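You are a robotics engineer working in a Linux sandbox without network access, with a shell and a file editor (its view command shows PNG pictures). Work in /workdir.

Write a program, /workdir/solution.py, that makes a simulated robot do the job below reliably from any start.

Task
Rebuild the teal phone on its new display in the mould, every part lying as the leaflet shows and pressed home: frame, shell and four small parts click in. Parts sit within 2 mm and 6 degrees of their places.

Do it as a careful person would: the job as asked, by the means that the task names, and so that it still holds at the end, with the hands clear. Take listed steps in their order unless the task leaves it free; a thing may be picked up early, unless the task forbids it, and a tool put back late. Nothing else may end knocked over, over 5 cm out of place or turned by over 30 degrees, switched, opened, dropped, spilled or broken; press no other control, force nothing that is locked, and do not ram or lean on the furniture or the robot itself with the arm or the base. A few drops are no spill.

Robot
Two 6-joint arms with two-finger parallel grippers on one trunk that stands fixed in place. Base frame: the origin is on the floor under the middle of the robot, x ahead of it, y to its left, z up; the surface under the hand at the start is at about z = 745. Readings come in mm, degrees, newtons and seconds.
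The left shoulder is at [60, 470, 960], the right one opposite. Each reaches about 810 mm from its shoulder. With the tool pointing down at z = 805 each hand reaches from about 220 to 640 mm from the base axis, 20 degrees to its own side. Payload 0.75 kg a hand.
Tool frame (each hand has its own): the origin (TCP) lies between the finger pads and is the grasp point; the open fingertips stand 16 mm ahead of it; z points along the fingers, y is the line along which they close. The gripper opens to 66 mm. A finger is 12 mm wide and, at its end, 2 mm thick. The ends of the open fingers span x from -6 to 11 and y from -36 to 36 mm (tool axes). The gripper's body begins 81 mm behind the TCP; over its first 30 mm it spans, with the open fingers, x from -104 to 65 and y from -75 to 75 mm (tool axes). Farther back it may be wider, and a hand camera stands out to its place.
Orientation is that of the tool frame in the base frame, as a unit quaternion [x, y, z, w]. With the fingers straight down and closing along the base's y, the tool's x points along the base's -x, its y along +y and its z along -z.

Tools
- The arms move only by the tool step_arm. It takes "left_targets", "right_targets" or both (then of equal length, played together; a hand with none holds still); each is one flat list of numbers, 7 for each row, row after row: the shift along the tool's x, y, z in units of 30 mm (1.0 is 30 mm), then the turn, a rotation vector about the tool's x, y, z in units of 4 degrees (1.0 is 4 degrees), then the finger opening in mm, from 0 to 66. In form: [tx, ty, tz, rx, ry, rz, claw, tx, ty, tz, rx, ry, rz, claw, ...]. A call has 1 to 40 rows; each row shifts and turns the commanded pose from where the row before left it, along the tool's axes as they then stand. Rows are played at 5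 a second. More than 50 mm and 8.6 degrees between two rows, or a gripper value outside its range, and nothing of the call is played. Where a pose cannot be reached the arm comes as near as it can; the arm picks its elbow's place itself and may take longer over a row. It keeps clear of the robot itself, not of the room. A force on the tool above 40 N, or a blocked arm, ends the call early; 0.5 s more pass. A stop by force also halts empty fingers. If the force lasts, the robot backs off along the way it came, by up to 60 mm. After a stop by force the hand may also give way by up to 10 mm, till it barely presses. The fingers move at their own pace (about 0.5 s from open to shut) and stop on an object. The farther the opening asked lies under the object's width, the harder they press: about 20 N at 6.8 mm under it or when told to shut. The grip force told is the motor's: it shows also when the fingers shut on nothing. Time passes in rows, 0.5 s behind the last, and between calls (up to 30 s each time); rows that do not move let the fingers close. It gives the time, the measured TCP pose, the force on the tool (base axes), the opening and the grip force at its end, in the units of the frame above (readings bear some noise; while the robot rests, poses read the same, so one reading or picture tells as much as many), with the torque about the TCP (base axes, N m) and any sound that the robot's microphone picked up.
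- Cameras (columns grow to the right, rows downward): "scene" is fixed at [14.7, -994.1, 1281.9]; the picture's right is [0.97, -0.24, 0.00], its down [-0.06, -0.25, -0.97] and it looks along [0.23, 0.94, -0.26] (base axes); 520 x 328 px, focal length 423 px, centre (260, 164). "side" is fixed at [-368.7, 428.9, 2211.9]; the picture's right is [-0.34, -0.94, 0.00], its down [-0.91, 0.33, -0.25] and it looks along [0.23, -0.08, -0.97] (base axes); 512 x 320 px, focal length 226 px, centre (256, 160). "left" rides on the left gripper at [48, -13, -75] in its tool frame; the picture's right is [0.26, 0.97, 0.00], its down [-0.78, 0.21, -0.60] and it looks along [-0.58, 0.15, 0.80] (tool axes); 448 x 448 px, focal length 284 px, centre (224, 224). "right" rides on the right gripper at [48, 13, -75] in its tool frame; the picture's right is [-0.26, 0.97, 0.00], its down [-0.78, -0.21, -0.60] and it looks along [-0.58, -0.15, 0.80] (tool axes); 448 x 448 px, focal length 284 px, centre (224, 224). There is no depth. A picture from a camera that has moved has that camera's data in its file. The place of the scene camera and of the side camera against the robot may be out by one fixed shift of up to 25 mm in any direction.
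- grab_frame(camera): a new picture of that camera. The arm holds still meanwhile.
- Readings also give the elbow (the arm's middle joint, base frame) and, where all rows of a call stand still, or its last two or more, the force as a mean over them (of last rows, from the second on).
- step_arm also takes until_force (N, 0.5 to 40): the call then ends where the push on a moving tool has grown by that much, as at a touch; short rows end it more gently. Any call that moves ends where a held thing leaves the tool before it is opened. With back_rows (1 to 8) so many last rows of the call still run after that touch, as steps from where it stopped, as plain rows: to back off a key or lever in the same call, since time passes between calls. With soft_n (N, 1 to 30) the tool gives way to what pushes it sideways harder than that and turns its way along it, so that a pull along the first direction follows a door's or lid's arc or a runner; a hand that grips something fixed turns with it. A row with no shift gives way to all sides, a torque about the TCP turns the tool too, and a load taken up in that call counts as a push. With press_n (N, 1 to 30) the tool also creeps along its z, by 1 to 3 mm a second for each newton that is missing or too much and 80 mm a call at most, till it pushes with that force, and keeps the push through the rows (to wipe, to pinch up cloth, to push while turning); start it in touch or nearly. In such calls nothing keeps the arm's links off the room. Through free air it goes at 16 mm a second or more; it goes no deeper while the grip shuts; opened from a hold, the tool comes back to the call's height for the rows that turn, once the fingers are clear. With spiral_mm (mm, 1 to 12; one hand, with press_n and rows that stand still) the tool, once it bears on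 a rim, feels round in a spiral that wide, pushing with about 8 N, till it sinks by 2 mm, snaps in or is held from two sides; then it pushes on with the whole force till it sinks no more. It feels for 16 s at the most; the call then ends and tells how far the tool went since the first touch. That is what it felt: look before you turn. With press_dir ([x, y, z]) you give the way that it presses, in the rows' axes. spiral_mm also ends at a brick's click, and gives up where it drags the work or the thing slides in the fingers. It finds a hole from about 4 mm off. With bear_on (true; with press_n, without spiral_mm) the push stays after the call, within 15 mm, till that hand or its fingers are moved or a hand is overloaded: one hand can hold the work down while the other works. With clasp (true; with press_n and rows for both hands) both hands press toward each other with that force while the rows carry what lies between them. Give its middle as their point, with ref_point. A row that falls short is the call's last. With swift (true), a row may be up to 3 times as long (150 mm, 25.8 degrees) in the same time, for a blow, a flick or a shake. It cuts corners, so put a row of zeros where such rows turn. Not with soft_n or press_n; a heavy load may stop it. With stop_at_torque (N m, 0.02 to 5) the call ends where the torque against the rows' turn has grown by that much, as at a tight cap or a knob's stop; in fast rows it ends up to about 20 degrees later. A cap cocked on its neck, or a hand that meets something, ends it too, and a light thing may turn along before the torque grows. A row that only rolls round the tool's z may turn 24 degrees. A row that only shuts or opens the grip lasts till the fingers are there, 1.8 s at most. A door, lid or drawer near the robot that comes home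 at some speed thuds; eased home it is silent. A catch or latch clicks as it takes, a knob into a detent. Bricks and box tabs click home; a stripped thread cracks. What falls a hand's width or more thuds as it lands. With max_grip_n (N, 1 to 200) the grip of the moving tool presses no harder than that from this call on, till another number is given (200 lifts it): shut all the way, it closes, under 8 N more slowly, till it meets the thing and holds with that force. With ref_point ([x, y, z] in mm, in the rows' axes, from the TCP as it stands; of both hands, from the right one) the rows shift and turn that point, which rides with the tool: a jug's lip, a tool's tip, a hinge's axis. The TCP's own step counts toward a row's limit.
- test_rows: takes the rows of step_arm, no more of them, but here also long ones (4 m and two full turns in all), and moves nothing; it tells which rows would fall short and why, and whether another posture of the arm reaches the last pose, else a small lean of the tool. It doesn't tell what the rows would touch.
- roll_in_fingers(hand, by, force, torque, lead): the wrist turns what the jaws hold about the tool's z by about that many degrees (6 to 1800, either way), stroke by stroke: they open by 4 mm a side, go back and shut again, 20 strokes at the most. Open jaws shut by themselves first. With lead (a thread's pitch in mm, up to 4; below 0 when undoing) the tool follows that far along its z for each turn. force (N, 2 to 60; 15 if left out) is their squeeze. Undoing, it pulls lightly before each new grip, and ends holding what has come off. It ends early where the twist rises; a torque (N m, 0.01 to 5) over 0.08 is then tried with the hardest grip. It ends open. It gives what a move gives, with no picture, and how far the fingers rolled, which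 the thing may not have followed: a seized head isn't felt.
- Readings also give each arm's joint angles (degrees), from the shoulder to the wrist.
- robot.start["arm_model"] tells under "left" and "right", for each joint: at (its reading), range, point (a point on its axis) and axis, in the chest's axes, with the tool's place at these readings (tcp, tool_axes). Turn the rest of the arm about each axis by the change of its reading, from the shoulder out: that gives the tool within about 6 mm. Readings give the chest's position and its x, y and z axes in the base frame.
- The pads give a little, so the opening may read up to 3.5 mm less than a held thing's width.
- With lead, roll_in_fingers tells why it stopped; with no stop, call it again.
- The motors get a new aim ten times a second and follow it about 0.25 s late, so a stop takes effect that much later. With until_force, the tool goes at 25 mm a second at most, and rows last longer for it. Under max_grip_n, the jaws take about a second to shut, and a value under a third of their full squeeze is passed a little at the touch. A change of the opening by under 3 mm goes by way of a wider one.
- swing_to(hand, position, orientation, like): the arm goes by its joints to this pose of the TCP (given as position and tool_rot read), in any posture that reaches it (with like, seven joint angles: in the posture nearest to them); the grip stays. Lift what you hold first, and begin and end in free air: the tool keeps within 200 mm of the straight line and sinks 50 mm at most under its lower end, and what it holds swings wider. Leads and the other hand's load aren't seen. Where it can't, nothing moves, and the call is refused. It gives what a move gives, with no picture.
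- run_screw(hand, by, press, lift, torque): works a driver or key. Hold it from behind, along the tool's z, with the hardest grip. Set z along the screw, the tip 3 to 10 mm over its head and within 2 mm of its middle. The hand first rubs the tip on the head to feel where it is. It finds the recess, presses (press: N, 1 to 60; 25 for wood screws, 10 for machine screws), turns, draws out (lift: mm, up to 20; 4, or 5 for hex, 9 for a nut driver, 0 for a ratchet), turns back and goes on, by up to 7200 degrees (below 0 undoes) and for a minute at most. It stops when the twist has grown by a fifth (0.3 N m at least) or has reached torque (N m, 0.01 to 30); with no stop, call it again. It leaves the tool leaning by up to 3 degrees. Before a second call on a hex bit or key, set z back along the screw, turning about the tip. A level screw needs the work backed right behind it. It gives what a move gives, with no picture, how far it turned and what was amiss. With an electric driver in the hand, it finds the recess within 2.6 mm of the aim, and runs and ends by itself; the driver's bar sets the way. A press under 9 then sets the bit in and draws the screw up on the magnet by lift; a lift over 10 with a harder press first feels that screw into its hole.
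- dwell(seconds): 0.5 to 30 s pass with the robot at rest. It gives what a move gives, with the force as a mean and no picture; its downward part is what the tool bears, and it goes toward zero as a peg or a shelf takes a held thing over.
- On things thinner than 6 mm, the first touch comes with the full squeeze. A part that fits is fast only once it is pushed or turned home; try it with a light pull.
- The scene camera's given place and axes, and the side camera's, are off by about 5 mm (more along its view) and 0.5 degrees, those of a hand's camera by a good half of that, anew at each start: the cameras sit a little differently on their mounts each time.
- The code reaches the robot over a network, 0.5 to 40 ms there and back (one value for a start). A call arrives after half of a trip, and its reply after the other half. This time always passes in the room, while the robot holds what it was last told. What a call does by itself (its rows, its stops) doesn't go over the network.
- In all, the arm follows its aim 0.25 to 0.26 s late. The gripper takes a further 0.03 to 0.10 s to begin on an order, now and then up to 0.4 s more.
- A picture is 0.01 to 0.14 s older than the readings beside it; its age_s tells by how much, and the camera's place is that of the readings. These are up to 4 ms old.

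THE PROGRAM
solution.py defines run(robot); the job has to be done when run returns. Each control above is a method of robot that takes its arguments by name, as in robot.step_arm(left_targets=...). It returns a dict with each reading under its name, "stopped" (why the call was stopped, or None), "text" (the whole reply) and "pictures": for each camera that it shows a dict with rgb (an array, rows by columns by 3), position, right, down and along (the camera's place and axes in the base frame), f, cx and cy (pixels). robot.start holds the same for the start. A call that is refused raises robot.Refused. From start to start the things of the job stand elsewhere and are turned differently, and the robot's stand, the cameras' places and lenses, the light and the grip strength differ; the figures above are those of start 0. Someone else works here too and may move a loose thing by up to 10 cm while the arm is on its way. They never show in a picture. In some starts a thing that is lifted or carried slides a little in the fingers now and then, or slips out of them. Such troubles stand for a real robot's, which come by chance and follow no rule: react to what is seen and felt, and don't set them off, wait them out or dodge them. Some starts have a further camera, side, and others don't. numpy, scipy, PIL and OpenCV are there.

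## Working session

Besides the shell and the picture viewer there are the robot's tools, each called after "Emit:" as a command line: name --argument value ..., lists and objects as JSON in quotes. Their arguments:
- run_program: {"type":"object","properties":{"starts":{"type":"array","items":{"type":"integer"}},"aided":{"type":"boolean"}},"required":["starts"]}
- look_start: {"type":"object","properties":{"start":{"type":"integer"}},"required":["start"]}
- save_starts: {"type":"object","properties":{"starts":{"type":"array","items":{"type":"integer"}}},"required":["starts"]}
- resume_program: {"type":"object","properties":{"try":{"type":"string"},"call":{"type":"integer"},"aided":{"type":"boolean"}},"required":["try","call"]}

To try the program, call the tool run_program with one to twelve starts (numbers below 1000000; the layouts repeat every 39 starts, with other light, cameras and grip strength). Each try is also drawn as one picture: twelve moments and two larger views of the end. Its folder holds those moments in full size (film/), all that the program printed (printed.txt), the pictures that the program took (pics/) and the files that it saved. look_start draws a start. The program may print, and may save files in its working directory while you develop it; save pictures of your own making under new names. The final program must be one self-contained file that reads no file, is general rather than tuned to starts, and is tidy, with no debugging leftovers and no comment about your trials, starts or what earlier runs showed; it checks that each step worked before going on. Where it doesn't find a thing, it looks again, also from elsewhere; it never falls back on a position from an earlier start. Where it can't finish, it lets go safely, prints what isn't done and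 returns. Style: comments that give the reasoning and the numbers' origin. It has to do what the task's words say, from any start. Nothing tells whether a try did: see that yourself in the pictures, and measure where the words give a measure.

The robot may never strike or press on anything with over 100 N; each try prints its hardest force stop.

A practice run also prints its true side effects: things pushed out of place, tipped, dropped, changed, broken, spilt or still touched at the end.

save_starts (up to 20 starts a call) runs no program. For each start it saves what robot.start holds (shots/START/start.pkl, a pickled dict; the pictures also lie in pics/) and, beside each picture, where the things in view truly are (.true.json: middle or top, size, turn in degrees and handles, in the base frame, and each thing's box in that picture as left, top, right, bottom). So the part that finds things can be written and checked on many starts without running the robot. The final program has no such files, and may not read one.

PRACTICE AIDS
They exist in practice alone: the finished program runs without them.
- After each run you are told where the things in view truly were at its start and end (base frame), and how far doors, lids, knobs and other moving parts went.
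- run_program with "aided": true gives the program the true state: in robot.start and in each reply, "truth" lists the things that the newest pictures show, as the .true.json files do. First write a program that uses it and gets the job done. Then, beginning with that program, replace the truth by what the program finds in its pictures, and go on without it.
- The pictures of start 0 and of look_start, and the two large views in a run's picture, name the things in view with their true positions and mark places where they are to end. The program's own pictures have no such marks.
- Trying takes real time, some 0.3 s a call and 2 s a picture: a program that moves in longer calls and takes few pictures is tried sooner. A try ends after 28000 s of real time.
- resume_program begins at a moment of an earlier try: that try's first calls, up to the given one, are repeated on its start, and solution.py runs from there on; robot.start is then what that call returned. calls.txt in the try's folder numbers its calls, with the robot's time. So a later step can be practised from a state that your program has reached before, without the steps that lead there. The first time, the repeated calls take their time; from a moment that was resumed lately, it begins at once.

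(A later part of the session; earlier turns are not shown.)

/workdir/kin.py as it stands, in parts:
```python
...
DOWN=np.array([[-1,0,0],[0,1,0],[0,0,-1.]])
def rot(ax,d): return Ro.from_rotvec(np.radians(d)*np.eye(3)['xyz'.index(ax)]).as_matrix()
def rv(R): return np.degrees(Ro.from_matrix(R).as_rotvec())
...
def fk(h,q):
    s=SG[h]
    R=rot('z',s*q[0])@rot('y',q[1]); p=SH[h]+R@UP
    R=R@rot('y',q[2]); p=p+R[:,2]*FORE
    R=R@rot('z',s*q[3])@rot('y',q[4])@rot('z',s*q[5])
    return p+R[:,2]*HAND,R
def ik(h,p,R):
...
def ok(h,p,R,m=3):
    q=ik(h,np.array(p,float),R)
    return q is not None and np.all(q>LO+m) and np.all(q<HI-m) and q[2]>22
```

```bash
cd /workdir; cat > arm0.py <<'E'
CAMP={'left':np.array([48,-13,-75.]),'right':np.array([48,13,-75.])}
CAMR={'left':np.array([[0.2566,0.9665,0],[-0.7755,0.2060,-0.5968],[-0.5768,0.1531,0.8024]]).T,'right':np.array([[-0.2566,0.9665,0],[-0.7755,-0.2060,-0.5968],[-0.5768,-0.1531,0.8024]]).T}
LOG=[]
class Arm:
    def __init__(s,robot,h):
        s.r=robot;s.h=h;s.upd(robot.start);s.cp=s.p.copy();s.cR=s.R.copy();s.op=66
    def upd(s,o):
        s.o=o;s.p=np.array(o[s.h+'_position']);s.R=Ro.from_quat(o[s.h+'_tool_rot']).as_matrix();s.q=np.delete(o[s.h+'_joint angles'],2);s.F=np.array(o[s.h+'_contact_force'])
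    def rows(s,p,R,step=40):
        v=Ro.from_matrix(s.cR.T@R).as_rotvec()
        n=int(max(1,np.ceil(np.linalg.norm(p-s.cp)/step),np.ceil(np.degrees(np.linalg.norm(v))/8)))
        rows=[];Rc=s.cR
        for i in range(n):
            rows+=list(Rc.T@(p-s.cp)/n/30)+list(np.degrees(v)/n/4)+[s.op];Rc=Rc@Ro.from_rotvec(v/n).as_matrix()
            if not ok(s.h,s.cp+(p-s.cp)*(i+1)/n,Rc,0): return None
        return rows
    def go(s,p,R=None,op=None,step=40,hold=0,say=False,**k):
        p=np.array(p,float)
        if R is None:R=s.cR
        if op is not None:s.op=op
        rows=s.rows(p,R,step)
        if rows is None: print('unreachable',s.h,p.round());return None
        rows+=[0,0,0,0,0,0,s.op]*hold
        o=s.r.step_arm(**{s.h+'_targets':[float(x) for x in rows]},**k);s.upd(o);s.cp=p;s.cR=R
        LOG.append(dict(h=s.h,cp=p,cR=R,k=k,o={a:b for a,b in o.items() if a!='pictures'}))
        if say or o['stopped']:print('go',s.h,p.round(1),'err',np.round(s.p-p,1),np.round(rv(s.R@R.T),1),s.F,o['stopped'],o['t'])
        return o
    def pic(s,tag):
        o=s.r.grab_frame(camera=s.h);c=o['pictures'][s.h]
        LOG.append(dict(tag=tag,h=s.h,pic=c,p=s.p,R=s.R,q=s.q,op=s.o[s.h+'_opening'],truth=o.get('truth')))
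        return c
    def aim(s,P,R,dist,u=224,v=95):
        d=np.array([(u-224)/284.3,(v-224)/284.3,1]);d/=np.linalg.norm(d)
        return np.array(P)-R@(CAMP[s.h]+CAMR[s.h]@d*dist)
    def look(s,tag,P,R,dist,u=224,v=95,zmin=792):
        p=s.aim(P,R,dist,u,v)
        while p[2]<zmin: dist+=3;p=s.aim(P,R,dist,u,v)
        if not ok(s.h,p,R): print('no',tag,p.round());return
        if s.go(p,R,hold=2) is not None: s.pic(tag)
def save(): pickle.dump(LOG,open('log.pkl','wb'))
E
cat > e1.py <<'E'
def run(robot):
    t0=time.time()
    L=Arm(robot,'left');Rr=Arm(robot,'right')
    for op in (50,35,20,8,0,66):
        L.go(L.cp,op=op,hold=4);L.pic(f'fing{op}')
        Rr.go(Rr.cp,op=op,hold=4);Rr.pic(f'fing{op}')
    print(time.time()-t0)
    T={'disp':[391,335,760],'frame':[475,368,761],'shell':[559,401,765]}
    ux=rot('z',-68)[:,0]
    for n,c in T.items():
        L.look(n+'_all',c,rot('z',22+15)@rot('y',8)@DOWN,150)
        for k in (-40,0,40):
            L.look(n+f'_{k}',np.array(c)+k*ux,rot('z',22+15)@rot('y',8)@DOWN,115)
    c=np.array(T['frame'])
    for yaw in (-90,-45,45,90):
        for k in (-45,45):
            L.look(f'frame_o{yaw}_{k}',c+k*ux,rot('z',yaw+22)@rot('y',-12)@DOWN,115,v=150)
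    L.go([480,250,900],DOWN)
    c=np.array([510,105,765.])
    L.look('mould_all',c,rot('z',15)@rot('y',-5)@DOWN,190)
    for yaw in (15,-45,-90):
      for k in (55,0,-55):
        L.look(f'mould{yaw}_{k}',c+[0,k,0],rot('z',yaw)@rot('y',-15)@DOWN,125,v=120,zmin=805)
    L.go([480,200,900],DOWN)
    for z in (800,870,950):
      for y in (215,140,70,0):
        x=806+(z-878)*0.4
        L.look(f'leaf{y}_{z}',[x,y,z],rot('z',-5)@rot('y',-55)@DOWN,165,zmin=830)
    L.go([450,300,950],rot('y',-20)@DOWN)
    print(time.time()-t0)
    Rr.go([400,-400,1000],DOWN)
    for z in (800,870,950):
      for y in (-80,-20):
        x=806+(z-878)*0.4
        Rr.look(f'leaf{y}_{z}',[x,y,z],rot('z',10)@rot('y',-55)@DOWN,190,zmin=830)
    Rr.go([480,-200,900],DOWN)
    c=np.array([558,-137,760.]);Rt=rot('z',-88)
    Rr.look('tray_all',c,rot('z',-15)@DOWN,260,v=100)
    P={'ear':(-32,-79),'selfie':(14,-79),'vib':(-78,-79),'jack':(66,-79),'cam':(-78,-22),'shield':(-25,-22),'speaker':(28,-22),'glass':(80,-22),'main':(-72,56),'charge':(-16,56),'batt':(58,56)}
    for n,xy in P.items():
        Rr.look(n,c+Rt@[xy[0],xy[1],0],rot('z',-15)@DOWN,105,v=85,zmin=788)
    for n,xy in P.items():
        Rr.look(n+'_o',c+Rt@[xy[0],xy[1],0],rot('z',35)@rot('y',-22)@DOWN,105,v=170,zmin=792)
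    print(time.time()-t0)
    save()
E
cat kin.py arm0.py e1.py > solution.py; python3 -c "
import json,numpy as np
from kin import *
A={}
for s in range(39):
  T={}
  for c in ('left','right','scene','side'):
    for t in json.load(open(f'shots/{s}/pics/000_{c}.true.json'))['things']:T[t['name']]=t
  for r in ('module rest','panel rest'):
   if r in T:
    m=T[r]
    for n,t in T.items():
      if abs(t['yaw']-m['yaw'])<1.5 and np.linalg.norm(np.subtract(t['centre'],m['centre']))<130: A.setdefault((r,n),[]).append(rot('z',-m['yaw'])@np.subtract(t['centre'],m['centre']))
for k,v in A.items():print(k,len(v),np.mean(v,0).round(2),np.std(v,0).round(2))
"
```

```text
('module rest', 'earpiece') 28 [-32.1  -77.86   9.  ] [0.42 0.44 0.  ]
('module rest', 'selfie camera') 25 [ 13.95 -78.02   9.  ] [0.47 0.38 0.  ]
('module rest', 'vibration motor') 26 [-78.08 -77.88   9.  ] [0.49 0.45 0.  ]
('module rest', 'main board') 28 [-71.93  56.02   8.  ] [0.52 0.55 0.  ]
('module rest', 'charging board') 28 [-15.94  56.03   9.  ] [0.44 0.42 0.  ]
('module rest', 'headphone jack') 25 [ 65.85 -78.05   9.  ] [0.48 0.57 0.  ]
('module rest', 'slim battery') 28 [58.08 56.03  9.  ] [0.53 0.44 0.  ]
('module rest', 'main camera') 28 [-77.98 -21.87   9.  ] [0.28 0.48 0.  ]
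('module rest', 'shield lid') 28 [-25.92 -21.98   8.  ] [0.33 0.33 0.  ]
('module rest', 'loudspeaker') 28 [ 28.07 -22.11   9.  ] [0.31 0.41 0.  ]
('module rest', 'camera glass') 24 [ 79.96 -22.08   8.  ] [0.4  0.56 0.  ]
('module rest', 'module rest') 28 [0. 0. 0.] [0. 0. 0.]
('panel rest', 'small display') 29 [-6.000e-02 -9.005e+01  8.000e+00] [0.6  0.36 0.  ]
('panel rest', 'mid frame') 29 [0. 0. 9.] [0. 0. 0.]
('panel rest', 'teal phone shell') 29 [4.000e-02 9.003e+01 1.100e+01] [0.57 0.43 0.  ]
('panel rest', 'panel rest') 29 [0. 0. 0.] [0. 0. 0.]
```

Emit:
run_program --starts '[12]' --aided true

```text
start 12: the program ran to its end; ended at 121 s after 131 calls; force stops 0; side effects: ph battery is still touched; picture: runs/005_start12/film.png
truly, at the start (base frame, mm): small display middle [391.0, 335.0, 759.0], turned -68.0 degrees; main board middle [612.0, -63.0, 759.0], turned -88.0 degrees; slim battery middle [616.0, -193.0, 760.0], turned -88.0 degrees; mid frame middle [475.0, 368.0, 760.0], turned -68.0 degrees; teal phone shell middle [559.0, 401.0, 762.0], turned -68.0 degrees; panel rest middle [475.0, 368.0, 751.0], turned -68.0 degrees; display mould middle [510.0, 105.0, 758.0], turned -90.0 degrees; red phone middle [650.0, -675.0, 785.0], turned -90.0 degrees; yellow phone middle [650.0, -765.0, 785.0], turned -90.0 degrees
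truly, at the end (base frame, mm): small display middle [391.0, 335.0, 759.0], turned -68.0 degrees; main board middle [601.0, -144.0, 755.0], turned -84.0 degrees; charging board middle [603.0, -201.0, 752.0], turned -119.0 degrees; slim battery middle [617.0, -274.0, 760.0], turned -82.0 degrees; mid frame middle [475.0, 368.0, 760.0], turned -68.0 degrees; shield lid middle [527.0, -171.0, 758.0], turned -84.0 degrees; teal phone shell middle [559.0, 401.0, 762.0], turned -68.0 degrees; module rest middle [551.0, -198.0, 751.0], turned -84.0 degrees; panel rest middle [475.0, 368.0, 751.0], turned -68.0 degrees; display mould middle [510.0, 105.0, 758.0], turned -90.0 degrees; phone leaflet middle [806.0, 71.0, 878.0], turned -92.0 degrees
21.771207332611084
no leaf70_800 [713.  79. 861.]
no leaf0_800 [713.   9. 861.]
no leaf140_870 [741. 149. 931.]
no leaf70_870 [741.  79. 931.]
no leaf0_870 [741.   9. 931.]
no leaf215_950 [ 773.  224. 1011.]
no leaf140_950 [ 773.  149. 1011.]
no leaf70_950 [ 773.   79. 1011.]
no leaf0_950 [ 773.    9. 1011.]
115.8018012046814
no leaf-20_800 [691. -37. 871.]
no leaf-80_870 [719. -97. 941.]
no leaf-20_870 [719. -37. 941.]
no leaf-80_950 [ 751.  -97. 1021.]
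no leaf-20_950 [ 751.  -37. 1021.]
no tray_all [ 550. -133.  938.]
no cam [560. -75. 788.]
no shield [ 561. -128.  788.]
no main [638. -78. 788.]
no charge [ 640. -134.  788.]
no batt [ 642. -208.  788.]
184.2682876586914
```

```bash
ls /workdir/runs /workdir/runs/*start12 | tr '\n' ' '
```

```text
/workdir/runs: 002_start1 004_start12 005_start12  /workdir/runs/004_start12: calls.txt film film.png pics printed.txt solution.py  /workdir/runs/005_start12: calls.txt film film.png log.pkl pics printed.txt solution.py 
```

```bash
cd /workdir; cat > lm.py <<'E'
import sys,cv2,numpy as np,pickle,re
# usage: lm.py run regex scale cols [crop x0 y0 x1 y1]
L=pickle.load(open(f'runs/{sys.argv[1]}/log.pkl','rb'));sc=float(sys.argv[3]);cols=int(sys.argv[4])
cr=[int(x) for x in sys.argv[5:9]] or [0,0,448,448]
E=[(i,e) for i,e in enumerate(L) if 'pic' in e and re.search(sys.argv[2],e['tag']+'@'+e['h']+'#'+str(i))]
ims=[cv2.resize(e['pic']['rgb'][cr[1]:cr[3],cr[0]:cr[2],::-1],None,fx=sc,fy=sc,interpolation=cv2.INTER_CUBIC if sc>1 else cv2.INTER_AREA) for i,e in E]
h,w=ims[0].shape[:2];rows=(len(ims)+cols-1)//cols
M=np.zeros((rows*h,cols*w,3),np.uint8)
for k,i in enumerate(ims):
    r,c=divmod(k,cols); M[r*h:r*h+h,c*w:c*w+w]=i
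    cv2.putText(M,f"{E[k][0]} {E[k][1]['tag']}",(c*w+3,r*h+12),0,0.45,(0,255,255),1)
cv2.imwrite('v/a.png',M)
E
python3 lm.py 005_start12 '^(?!fing).*@right' 0.7 6; python3 -c "
import pickle,numpy as np
L=pickle.load(open('runs/005_start12/log.pkl','rb'))
for i,e in enumerate(L):
  if 'cp' in e and e['h']=='right' and i>30: print(i,e['cp'].round(1),e['o']['right_position'],e['o']['right_contact_force'])
"
```

```text
93 [ 400. -400. 1000.] [396.8, -401.9, 998.9] [-5.5, -0.6, -2.2]
94 [691.1 -97.5 870.9] [689.7, -99.6, 863.8] [-5.1, -3.7, 1.8]
96 [ 480. -200.  900.] [480.2, -202.6, 887.6] [5.5, 3.1, -2.4]
97 [ 504.2 -123.2  788.2] [504.1, -129.1, 783.7] [-8.7, -6.9, 1.0]
99 [ 505.8 -169.1  788.2] [504.4, -176.4, 773.1] [9.1, 6.5, -3.6]
101 [502.6 -77.2 788.2] [503.0, -81.5, 782.1] [-12.1, -11.0, 1.1]
103 [ 507.6 -221.1  788.2] [506.7, -226.6, 775.1] [9.3, 4.9, -3.1]
105 [ 563.3 -181.1  788.2] [563.8, -185.6, 784.2] [-11.7, -7.6, 1.1]
107 [ 565.1 -233.1  788.2] [562.6, -237.2, 772.7] [13.3, 6.0, -3.0]
109 [ 461.6 -117.9  793.6] [460.2, -124.7, 779.1] [6.4, 5.3, -3.8]
111 [ 463.2 -163.8  793.6] [462.4, -170.3, 781.9] [6.0, 4.5, -3.7]
113 [460.  -71.9 793.6] [457.7, -77.7, 788.5] [-5.9, -6.5, 0.7]
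115 [ 465.  -215.8  793.6] [464.2, -221.1, 783.2] [6.7, 3.4, -3.7]
117 [517.  -69.9 793.6] [514.9, -75.0, 788.1] [-6.9, -7.0, 1.5]
119 [ 518.8 -122.9  793.6] [517.9, -130.0, 776.7] [9.0, 6.3, -4.0]
121 [ 520.7 -175.8  793.6] [519.2, -181.5, 779.4] [7.3, 5.5, -3.1]
123 [ 522.5 -227.8  793.6] [520.8, -232.9, 780.9] [7.4, 3.1, -3.9]
125 [595.1 -73.2 793.6] [593.7, -77.3, 787.9] [-12.0, -7.9, 1.2]
127 [ 597.1 -129.1  793.6] [594.5, -135.7, 774.8] [13.4, 8.5, -2.5]
129 [ 599.7 -203.1  793.6] [596.1, -209.7, 776.0] [10.6, 3.7, -3.9]
```

View /workdir/v/a.png

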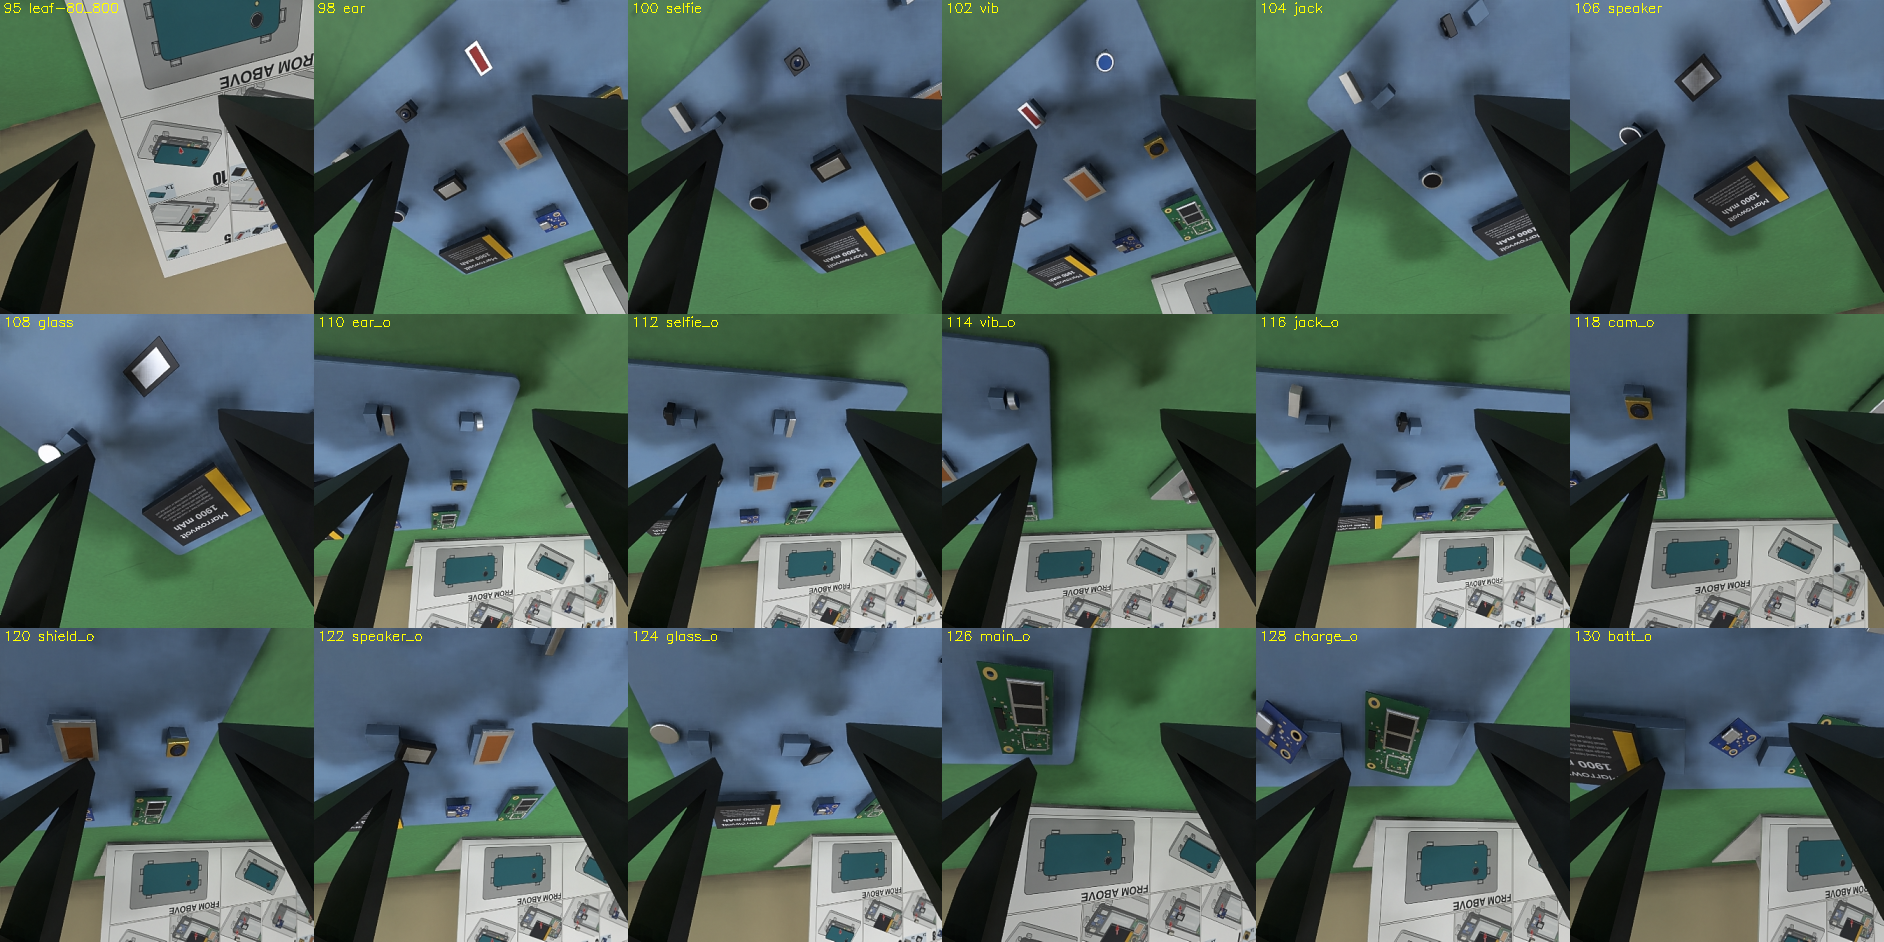

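```bash
cd /workdir; python3 lm.py 005_start12 '^(frame_(all|-40|0|40)|disp_all|shell_all|shell_-40|mould_all)@' 2 2 0 0 448 230
```

```text
(no output)
```

View /workdir/v/a.png

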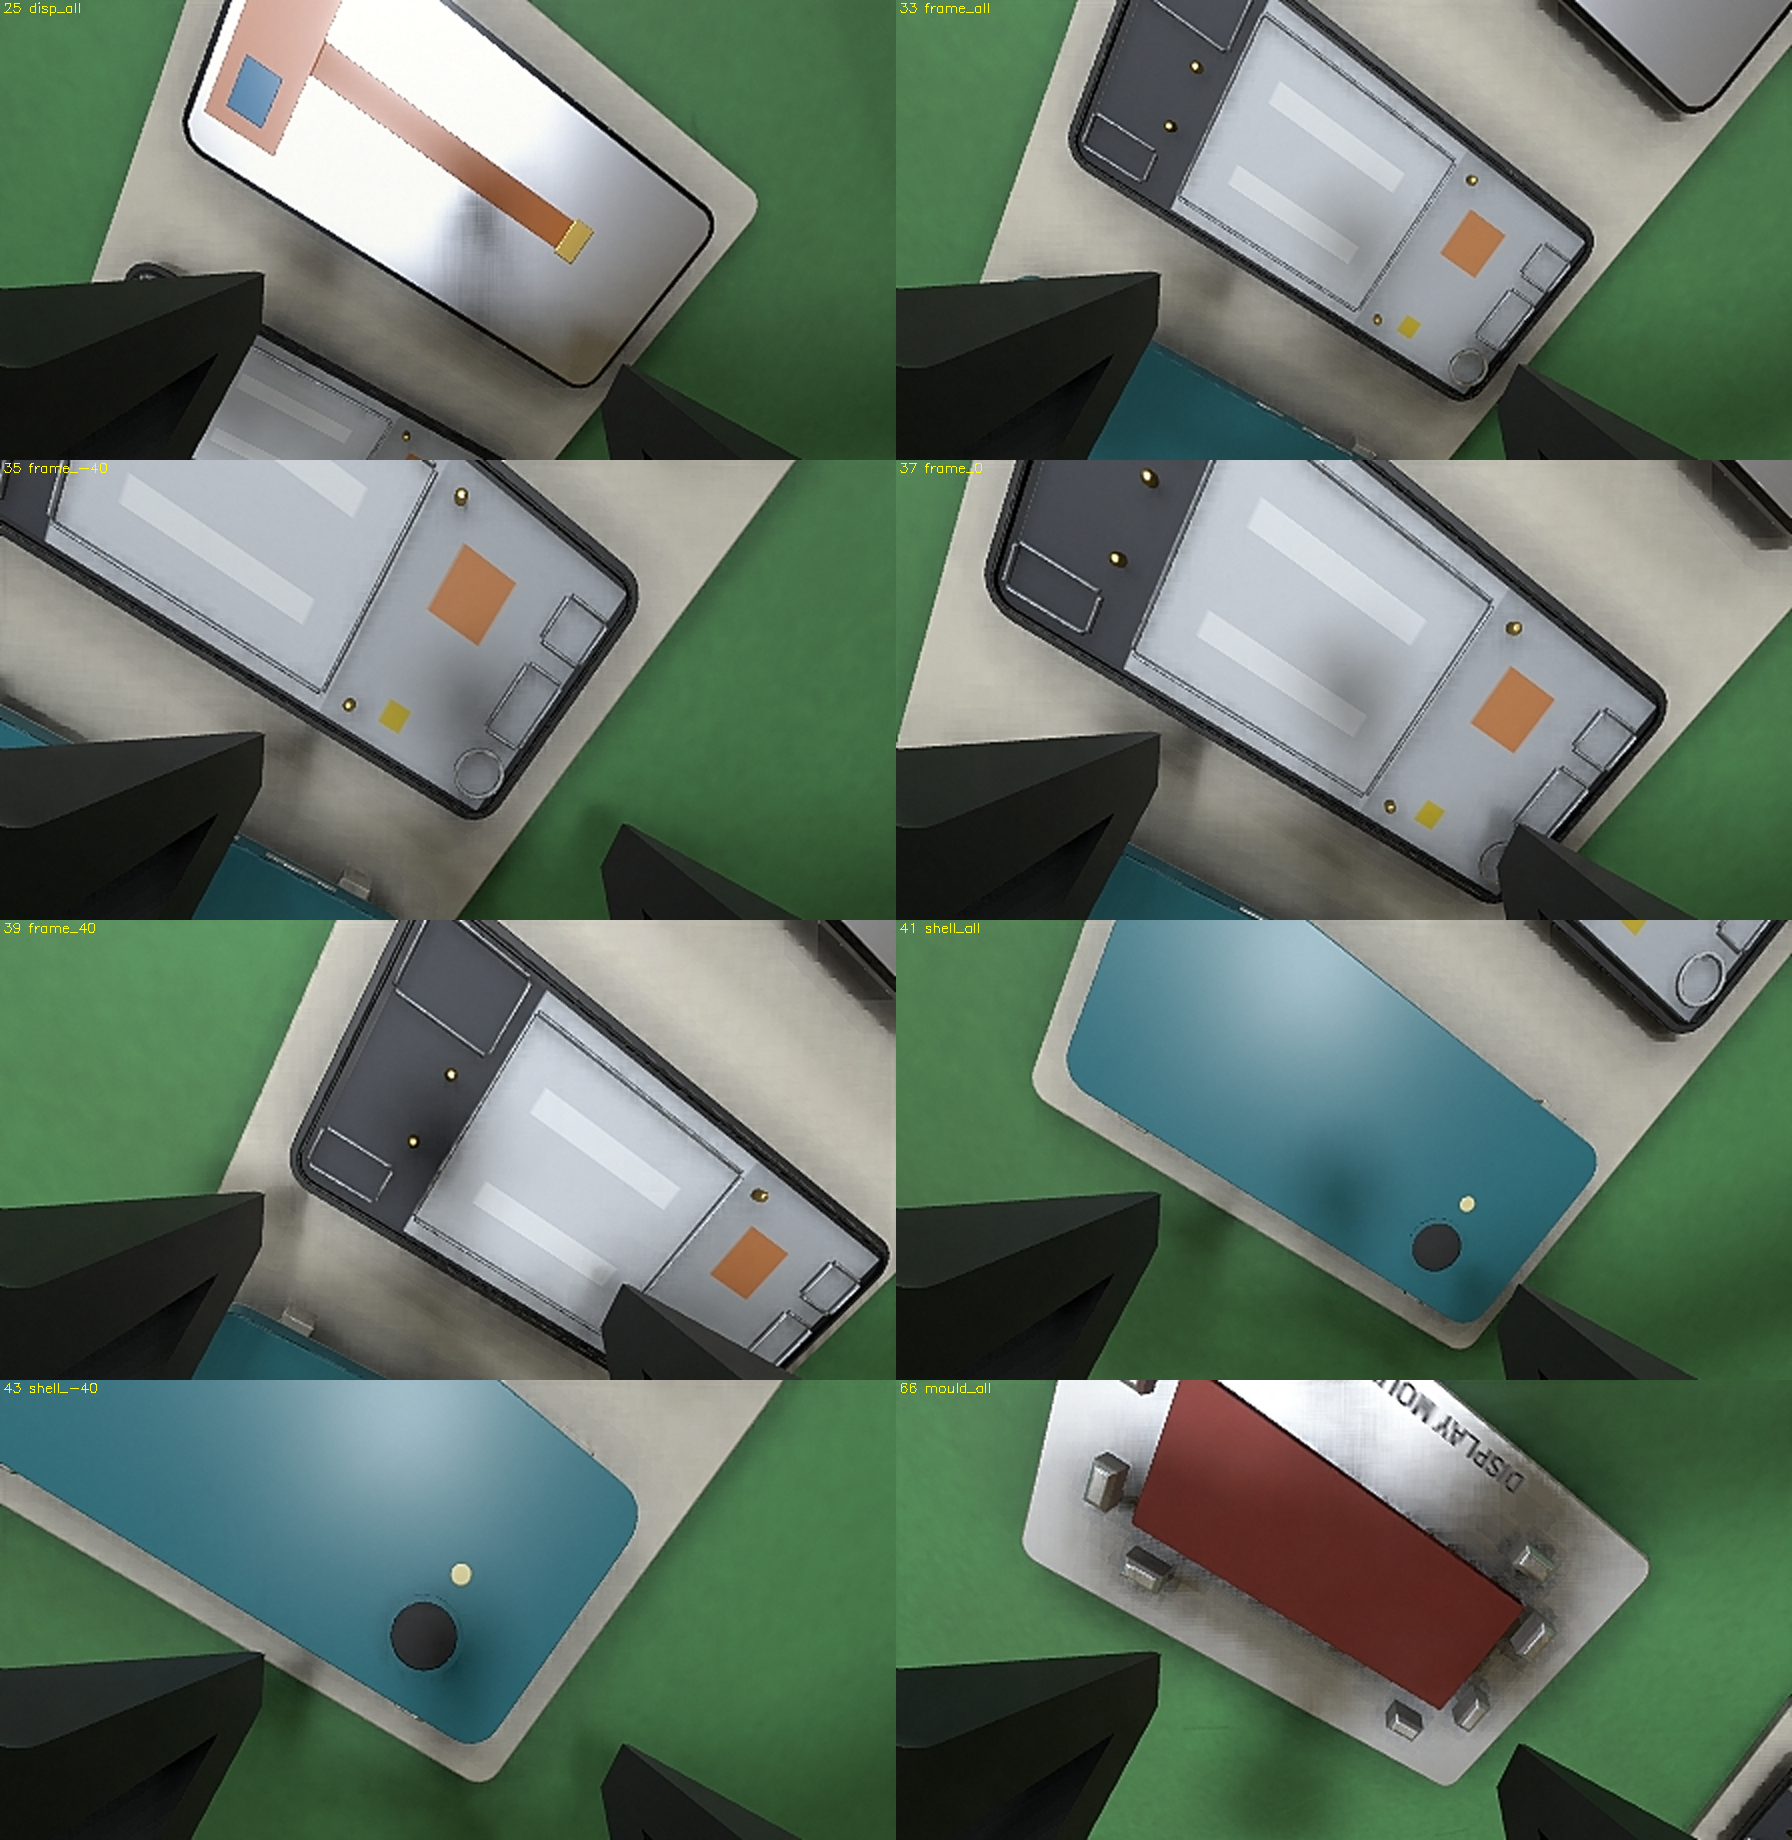

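```bash
cd /workdir; cat > lf.py <<'E'
import pickle,cv2,numpy as np,json
from kin import *
ims=[]
for f in ['008','017','015','013']:
    ims.append(cv2.imread(f'runs/004_start12/pics/{f}_left.png'))
L=pickle.load(open('runs/005_start12/log.pkl','rb'))
for e in L:
    if e.get('tag','').startswith('leaf'): ims.append(e['pic']['rgb'][...,::-1].copy())
ims=[cv2.resize(i[::-1,::-1],None,fx=2,fy=2,interpolation=cv2.INTER_CUBIC) for i in ims]
print(len(ims))
cv2.imwrite('v/a.png',np.vstack([np.hstack([ims[0],ims[5]]),np.hstack([ims[6],ims[7]])]))
E
python3 lf.py
```

```text
8
```

View /workdir/v/a.png

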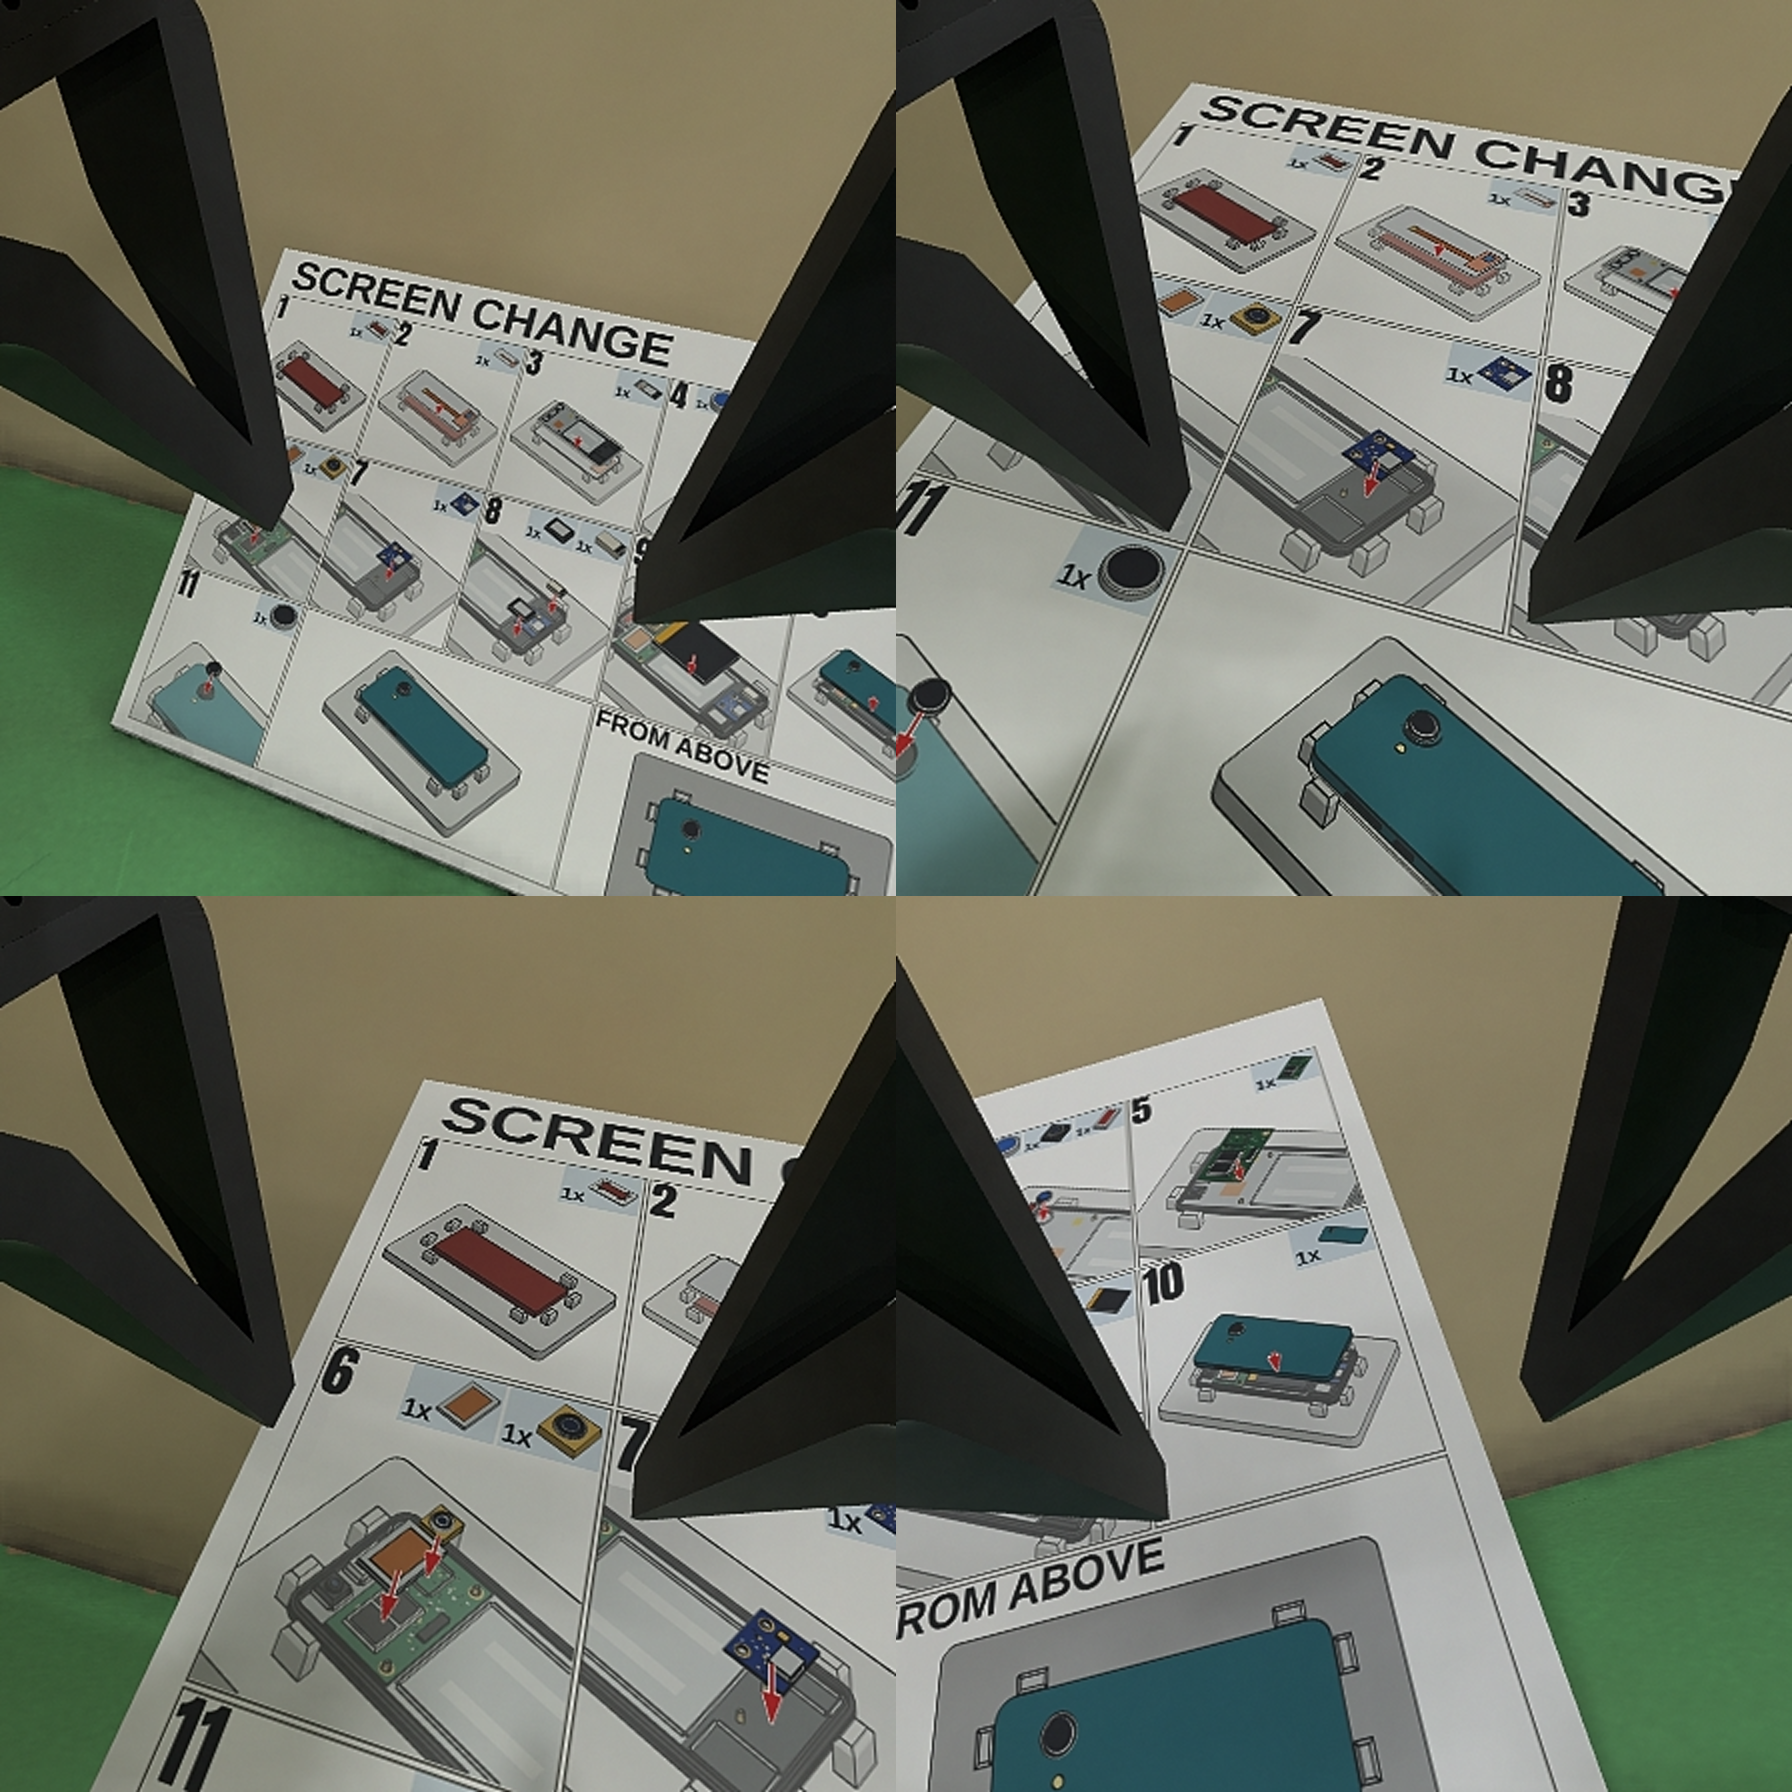

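```bash
cd /workdir; cat > e2.py <<'E'
def run(robot):
    t0=time.time()
    L=Arm(robot,'left')
    p=np.array([490,140,860.]);R=rot('y',-12)@DOWN
    o=robot.swing_to(hand='left',position=list(p),orientation=list(Ro.from_matrix(R).as_quat()));L.upd(o);L.cp=p;L.cR=R
    print(o['text'][:330])
    q0=ik('left',p,R);print(q0,L.q)
    st=np.array([.04,.06,.1,.15,.15,.15])
    k=0
    for d in [1]*20+[-1]*40+[1]*30:
        k+=d
        P,Q=fk('left',q0+k*st);L.go(P,Q)
        LOG[-1]['qc']=q0+k*st
    print(time.time()-t0)
    for i in range(3):
        o=robot.dwell(seconds=2);print(o['left_position'],o['left_contact_force'])
    rng=np.random.default_rng(0)
    for i in range(40):
        qc=q0+rng.uniform(-1,1,6)*st*25
        P,Q=fk('left',qc);L.go(P,Q,hold=i%2*2);LOG[-1]['qc']=qc
    print(time.time()-t0)
    save()
E
cat kin.py arm0.py e2.py > solution.py
```

```text
(no output)
```

Emit:
run_program --starts '[12,2]'

```text
start 12: the program ran to its end; ended at 117 s after 134 calls; force stops 0; side effects: none; picture: runs/006_start12/film.png
truly, at the start (base frame, mm): small display middle [391.0, 335.0, 759.0], turned -68.0 degrees; main board middle [612.0, -63.0, 759.0], turned -88.0 degrees; slim battery middle [616.0, -193.0, 760.0], turned -88.0 degrees; mid frame middle [475.0, 368.0, 760.0], turned -68.0 degrees; teal phone shell middle [559.0, 401.0, 762.0], turned -68.0 degrees; panel rest middle [475.0, 368.0, 751.0], turned -68.0 degrees; display mould middle [510.0, 105.0, 758.0], turned -90.0 degrees; red phone middle [650.0, -675.0, 785.0], turned -90.0 degrees; yellow phone middle [650.0, -765.0, 785.0], turned -90.0 degrees
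truly, at the end (base frame, mm): small display middle [391.0, 335.0, 759.0], turned -68.0 degrees; main board middle [612.0, -63.0, 759.0], turned -88.0 degrees; slim battery middle [616.0, -193.0, 760.0], turned -88.0 degrees; mid frame middle [475.0, 368.0, 760.0], turned -68.0 degrees; teal phone shell middle [559.0, 401.0, 762.0], turned -68.0 degrees; display mould middle [510.0, 105.0, 758.0], turned -90.0 degrees; panel rest middle [475.0, 368.0, 751.0], turned -68.0 degrees; module rest middle [558.0, -137.0, 751.0], turned -88.0 degrees; phone leaflet middle [806.0, 71.0, 878.0], turned -92.0 degrees; red phone middle [650.0, -675.0, 785.0], turned -90.0 degrees; yellow phone middle [650.0, -765.0, 785.0], turned -90.0 degrees
t: 1.3
left_position: [483.1, 142.0, 852.3]
left_tool_rot: [0.003, 0.996, 0.008, 0.094]
left_contact_force: [-4.8, 4.6, 1.2]
left_torque: [0.08, 0.2, 0.04]
left_opening: 65.9
left_finger_force: 0.2
left_joint angles: [40.6, 37.7, 0.0, 74.4, -8.8, 60.6, 44.1]
left_elbow: [234.4, 320.0, 1161.8]
right_position: [364.3, -668.3, 1050
[40.34671953 37.37301443 73.50772023 -8.92182371 60.21899329 44.18174173] [40.6 37.7 74.4 -8.8 60.6 44.1]
80.48457980155945
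[474.7, 144.0, 843.1] [1.5, -0.8, 1.4]
[474.4, 144.2, 842.6] [0.9, 0.1, 1.6]
[474.2, 144.0, 842.0] [0.3, 0.8, 1.0]
131.46084094047546

start 2: the program ran to its end; ended at 113 s after 134 calls; force stops 0; side effects: none; picture: runs/006_start2/film.png
truly, at the start (base frame, mm): small display middle [404.0, 367.0, 759.0], turned -100.0 degrees; earpiece middle [425.0, -142.0, 760.0], turned -83.0 degrees; selfie camera middle [431.0, -187.0, 760.0], turned -83.0 degrees; vibration motor middle [420.0, -96.0, 760.0], turned -83.0 degrees; main board middle [554.0, -86.0, 759.0], turned -83.0 degrees; charging board middle [560.0, -141.0, 760.0], turned -83.0 degrees; headphone jack middle [437.0, -239.0, 760.0], turned -83.0 degrees; slim battery middle [569.0, -215.0, 760.0], turned -83.0 degrees; mid frame middle [493.0, 351.0, 760.0], turned -100.0 degrees; main camera middle [475.0, -89.0, 760.0], turned -83.0 degrees; shield lid middle [482.0, -141.0, 759.0], turned -83.0 degrees; loudspeaker middle [488.0, -194.0, 760.0], turned -83.0 degrees; teal phone shell middle [581.0, 334.0, 762.0], turned -100.0 degrees; module rest middle [507.0, -164.0, 751.0], turned -83.0 degrees; display mould middle [510.0, 105.0, 758.0], turned -90.0 degrees; panel rest middle [493.0, 351.0, 751.0], turned -100.0 degrees
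truly, at the end (base frame, mm): small display middle [404.0, 367.0, 759.0], turned -100.0 degrees; earpiece middle [425.0, -142.0, 760.0], turned -83.0 degrees; selfie camera middle [431.0, -187.0, 760.0], turned -83.0 degrees; vibration motor middle [420.0, -96.0, 760.0], turned -83.0 degrees; main board middle [554.0, -86.0, 759.0], turned -83.0 degrees; charging board middle [560.0, -141.0, 760.0], turned -83.0 degrees; headphone jack middle [437.0, -239.0, 760.0], turned -83.0 degrees; slim battery middle [569.0, -215.0, 760.0], turned -83.0 degrees; mid frame middle [493.0, 351.0, 760.0], turned -100.0 degrees; main camera middle [475.0, -89.0, 760.0], turned -83.0 degrees; shield lid middle [482.0, -141.0, 759.0], turned -83.0 degrees; loudspeaker middle [488.0, -194.0, 760.0], turned -83.0 degrees; teal phone shell middle [581.0, 334.0, 762.0], turned -100.0 degrees; display mould middle [510.0, 105.0, 758.0], turned -90.0 degrees; panel rest middle [493.0, 351.0, 751.0], turned -100.0 degrees; phone leaflet middle [778.0, 193.0, 878.0], turned -87.0 degrees
t: 1.4
left_position: [484.2, 142.8, 851.9]
left_tool_rot: [0.004, 0.996, 0.008, 0.093]
left_contact_force: [-5.1, 5.9, 0.9]
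left_torque: [0.08, 0.18, 0.05]
left_opening: 66.2
left_finger_force: 0.1
left_joint angles: [40.5, 37.8, 0.0, 74.3, -8.7, 60.6, 43.7]
left_elbow: [237.1, 321.4, 1160.4]
right_position: [346.9, -61.4, 1007
[40.34671953 37.37301443 73.50772023 -8.92182371 60.21899329 44.18174173] [40.5 37.8 74.3 -8.7 60.6 43.7]
77.99128723144531
[475.7, 144.7, 843.3] [-1.2, 0.5, 1.7]
[475.6, 144.9, 842.9] [-0.8, 1.4, 0.8]
[475.5, 145.0, 842.6] [-0.9, 1.6, 1.0]
126.97817182540894
```

```bash
cd /workdir; ls runs; python3 -c "import matplotlib" 
```

```text
002_start1
004_start12
005_start12
006_start12
006_start2Traceback (most recent call last):
  File "<string>", line 1, in <module>
    import matplotlib
ModuleNotFoundError: No module named 'matplotlib'
```

```bash
cd /workdir; cat > plot.py <<'E'
import cv2,numpy as np
COL=[(200,0,0),(0,0,220),(0,150,0),(0,140,255),(160,0,160),(90,90,90)]
def panel(series,w=600,h=260,title='',dots=True):
    im=np.full((h,w,3),255,np.uint8)
    X=np.concatenate([np.asarray(s[0],float) for s in series]);Y=np.concatenate([np.asarray(s[1],float) for s in series])
    x0,x1,y0,y1=X.min(),X.max()+1e-9,Y.min(),Y.max()+1e-9
    f=lambda x,y:(int(45+(x-x0)/(x1-x0)*(w-55)),int(h-20-(y-y0)/(y1-y0)*(h-35)))
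    def ticks(a,b):
        st=10**np.floor(np.log10((b-a)/2));st*= 1 if (b-a)/st<8 else 2
        return np.arange(np.ceil(a/st),b/st)*st
    for y in ticks(y0,y1):
        cv2.line(im,f(x0,y),f(x1,y),(225,225,225));cv2.putText(im,f'{y:.3g}',(2,f(x0,y)[1]+4),0,.35,(0,0,0))
    for x in ticks(x0,x1):
        cv2.line(im,f(x,y0),f(x,y1),(225,225,225));cv2.putText(im,f'{x:.4g}',(f(x,y0)[0]-8,h-5),0,.35,(0,0,0))
    for k,s in enumerate(series):
        P=[f(x,y) for x,y in zip(s[0],s[1])]
        if len(s)<3: cv2.polylines(im,[np.array(P)],False,COL[k%6],1,cv2.LINE_AA)
        if dots:
            for p in P: cv2.circle(im,p,2,COL[k%6],-1)
    cv2.putText(im,title,(60,12),0,.45,(0,0,0));return im
def grid(ps,cols,out='v/a.png'):
    while len(ps)%cols: ps.append(np.zeros_like(ps[0]))
    cv2.imwrite(out,np.vstack([np.hstack(ps[i:i+cols]) for i in range(0,len(ps),cols)]))
E
cat >> kin.py <<'E'
def jac(h,q):
    p,R=fk(h,q);J=np.zeros((6,6))
    for j in range(6):
        d=q.copy();d[j]+=1e-3;P,Q=fk(h,d);J[:3,j]=(P-p)/1e-3;J[3:,j]=rv(Q@R.T)/1e-3
    return J
def fineq(h,o):
    q=np.delete(o[h+'_joint angles'],2);p,R=fk(h,q);J=jac(h,q)
    r=np.r_[np.array(o[h+'_position'])-p,rv(Ro.from_quat(o[h+'_tool_rot']).as_matrix()@R.T)]
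    W=np.r_[[1/.05]*3,[1/.04]*3]
    return q+np.linalg.lstsq(np.vstack([J*W[:,None],np.eye(6)/.03]),np.r_[r*W,np.zeros(6)],rcond=None)[0]
E
cat > an2.py <<'E'
from kin import *;from plot import *
ps=[]
L=[e for e in pickle.load(open('runs/006_start12/log.pkl','rb')) if 'qc' in e]
qc=np.array([e['qc'] for e in L]);q=np.array([fineq('left',e['o']) for e in L])
tau=np.array([jac('left',x).T@np.r_[np.array(e['o']['left_contact_force'])/1000*57.3,np.array(e['o']['left_torque'])] for x,e in zip(q,L)])
n=np.arange(len(L))
for j in range(6):
    ps.append(panel([(n,qc[:,j]),(n,q[:,j])],title=f'q{j}'))
    ps.append(panel([(n,qc[:,j]-q[:,j])],title=f'err{j}'))
    ps.append(panel([(qc[:,j]-q[:,j],tau[:,j],0)],title=f'tau vs err{j}'))
grid(ps,3)
E
python3 an2.py
```

```text
(no output)
```

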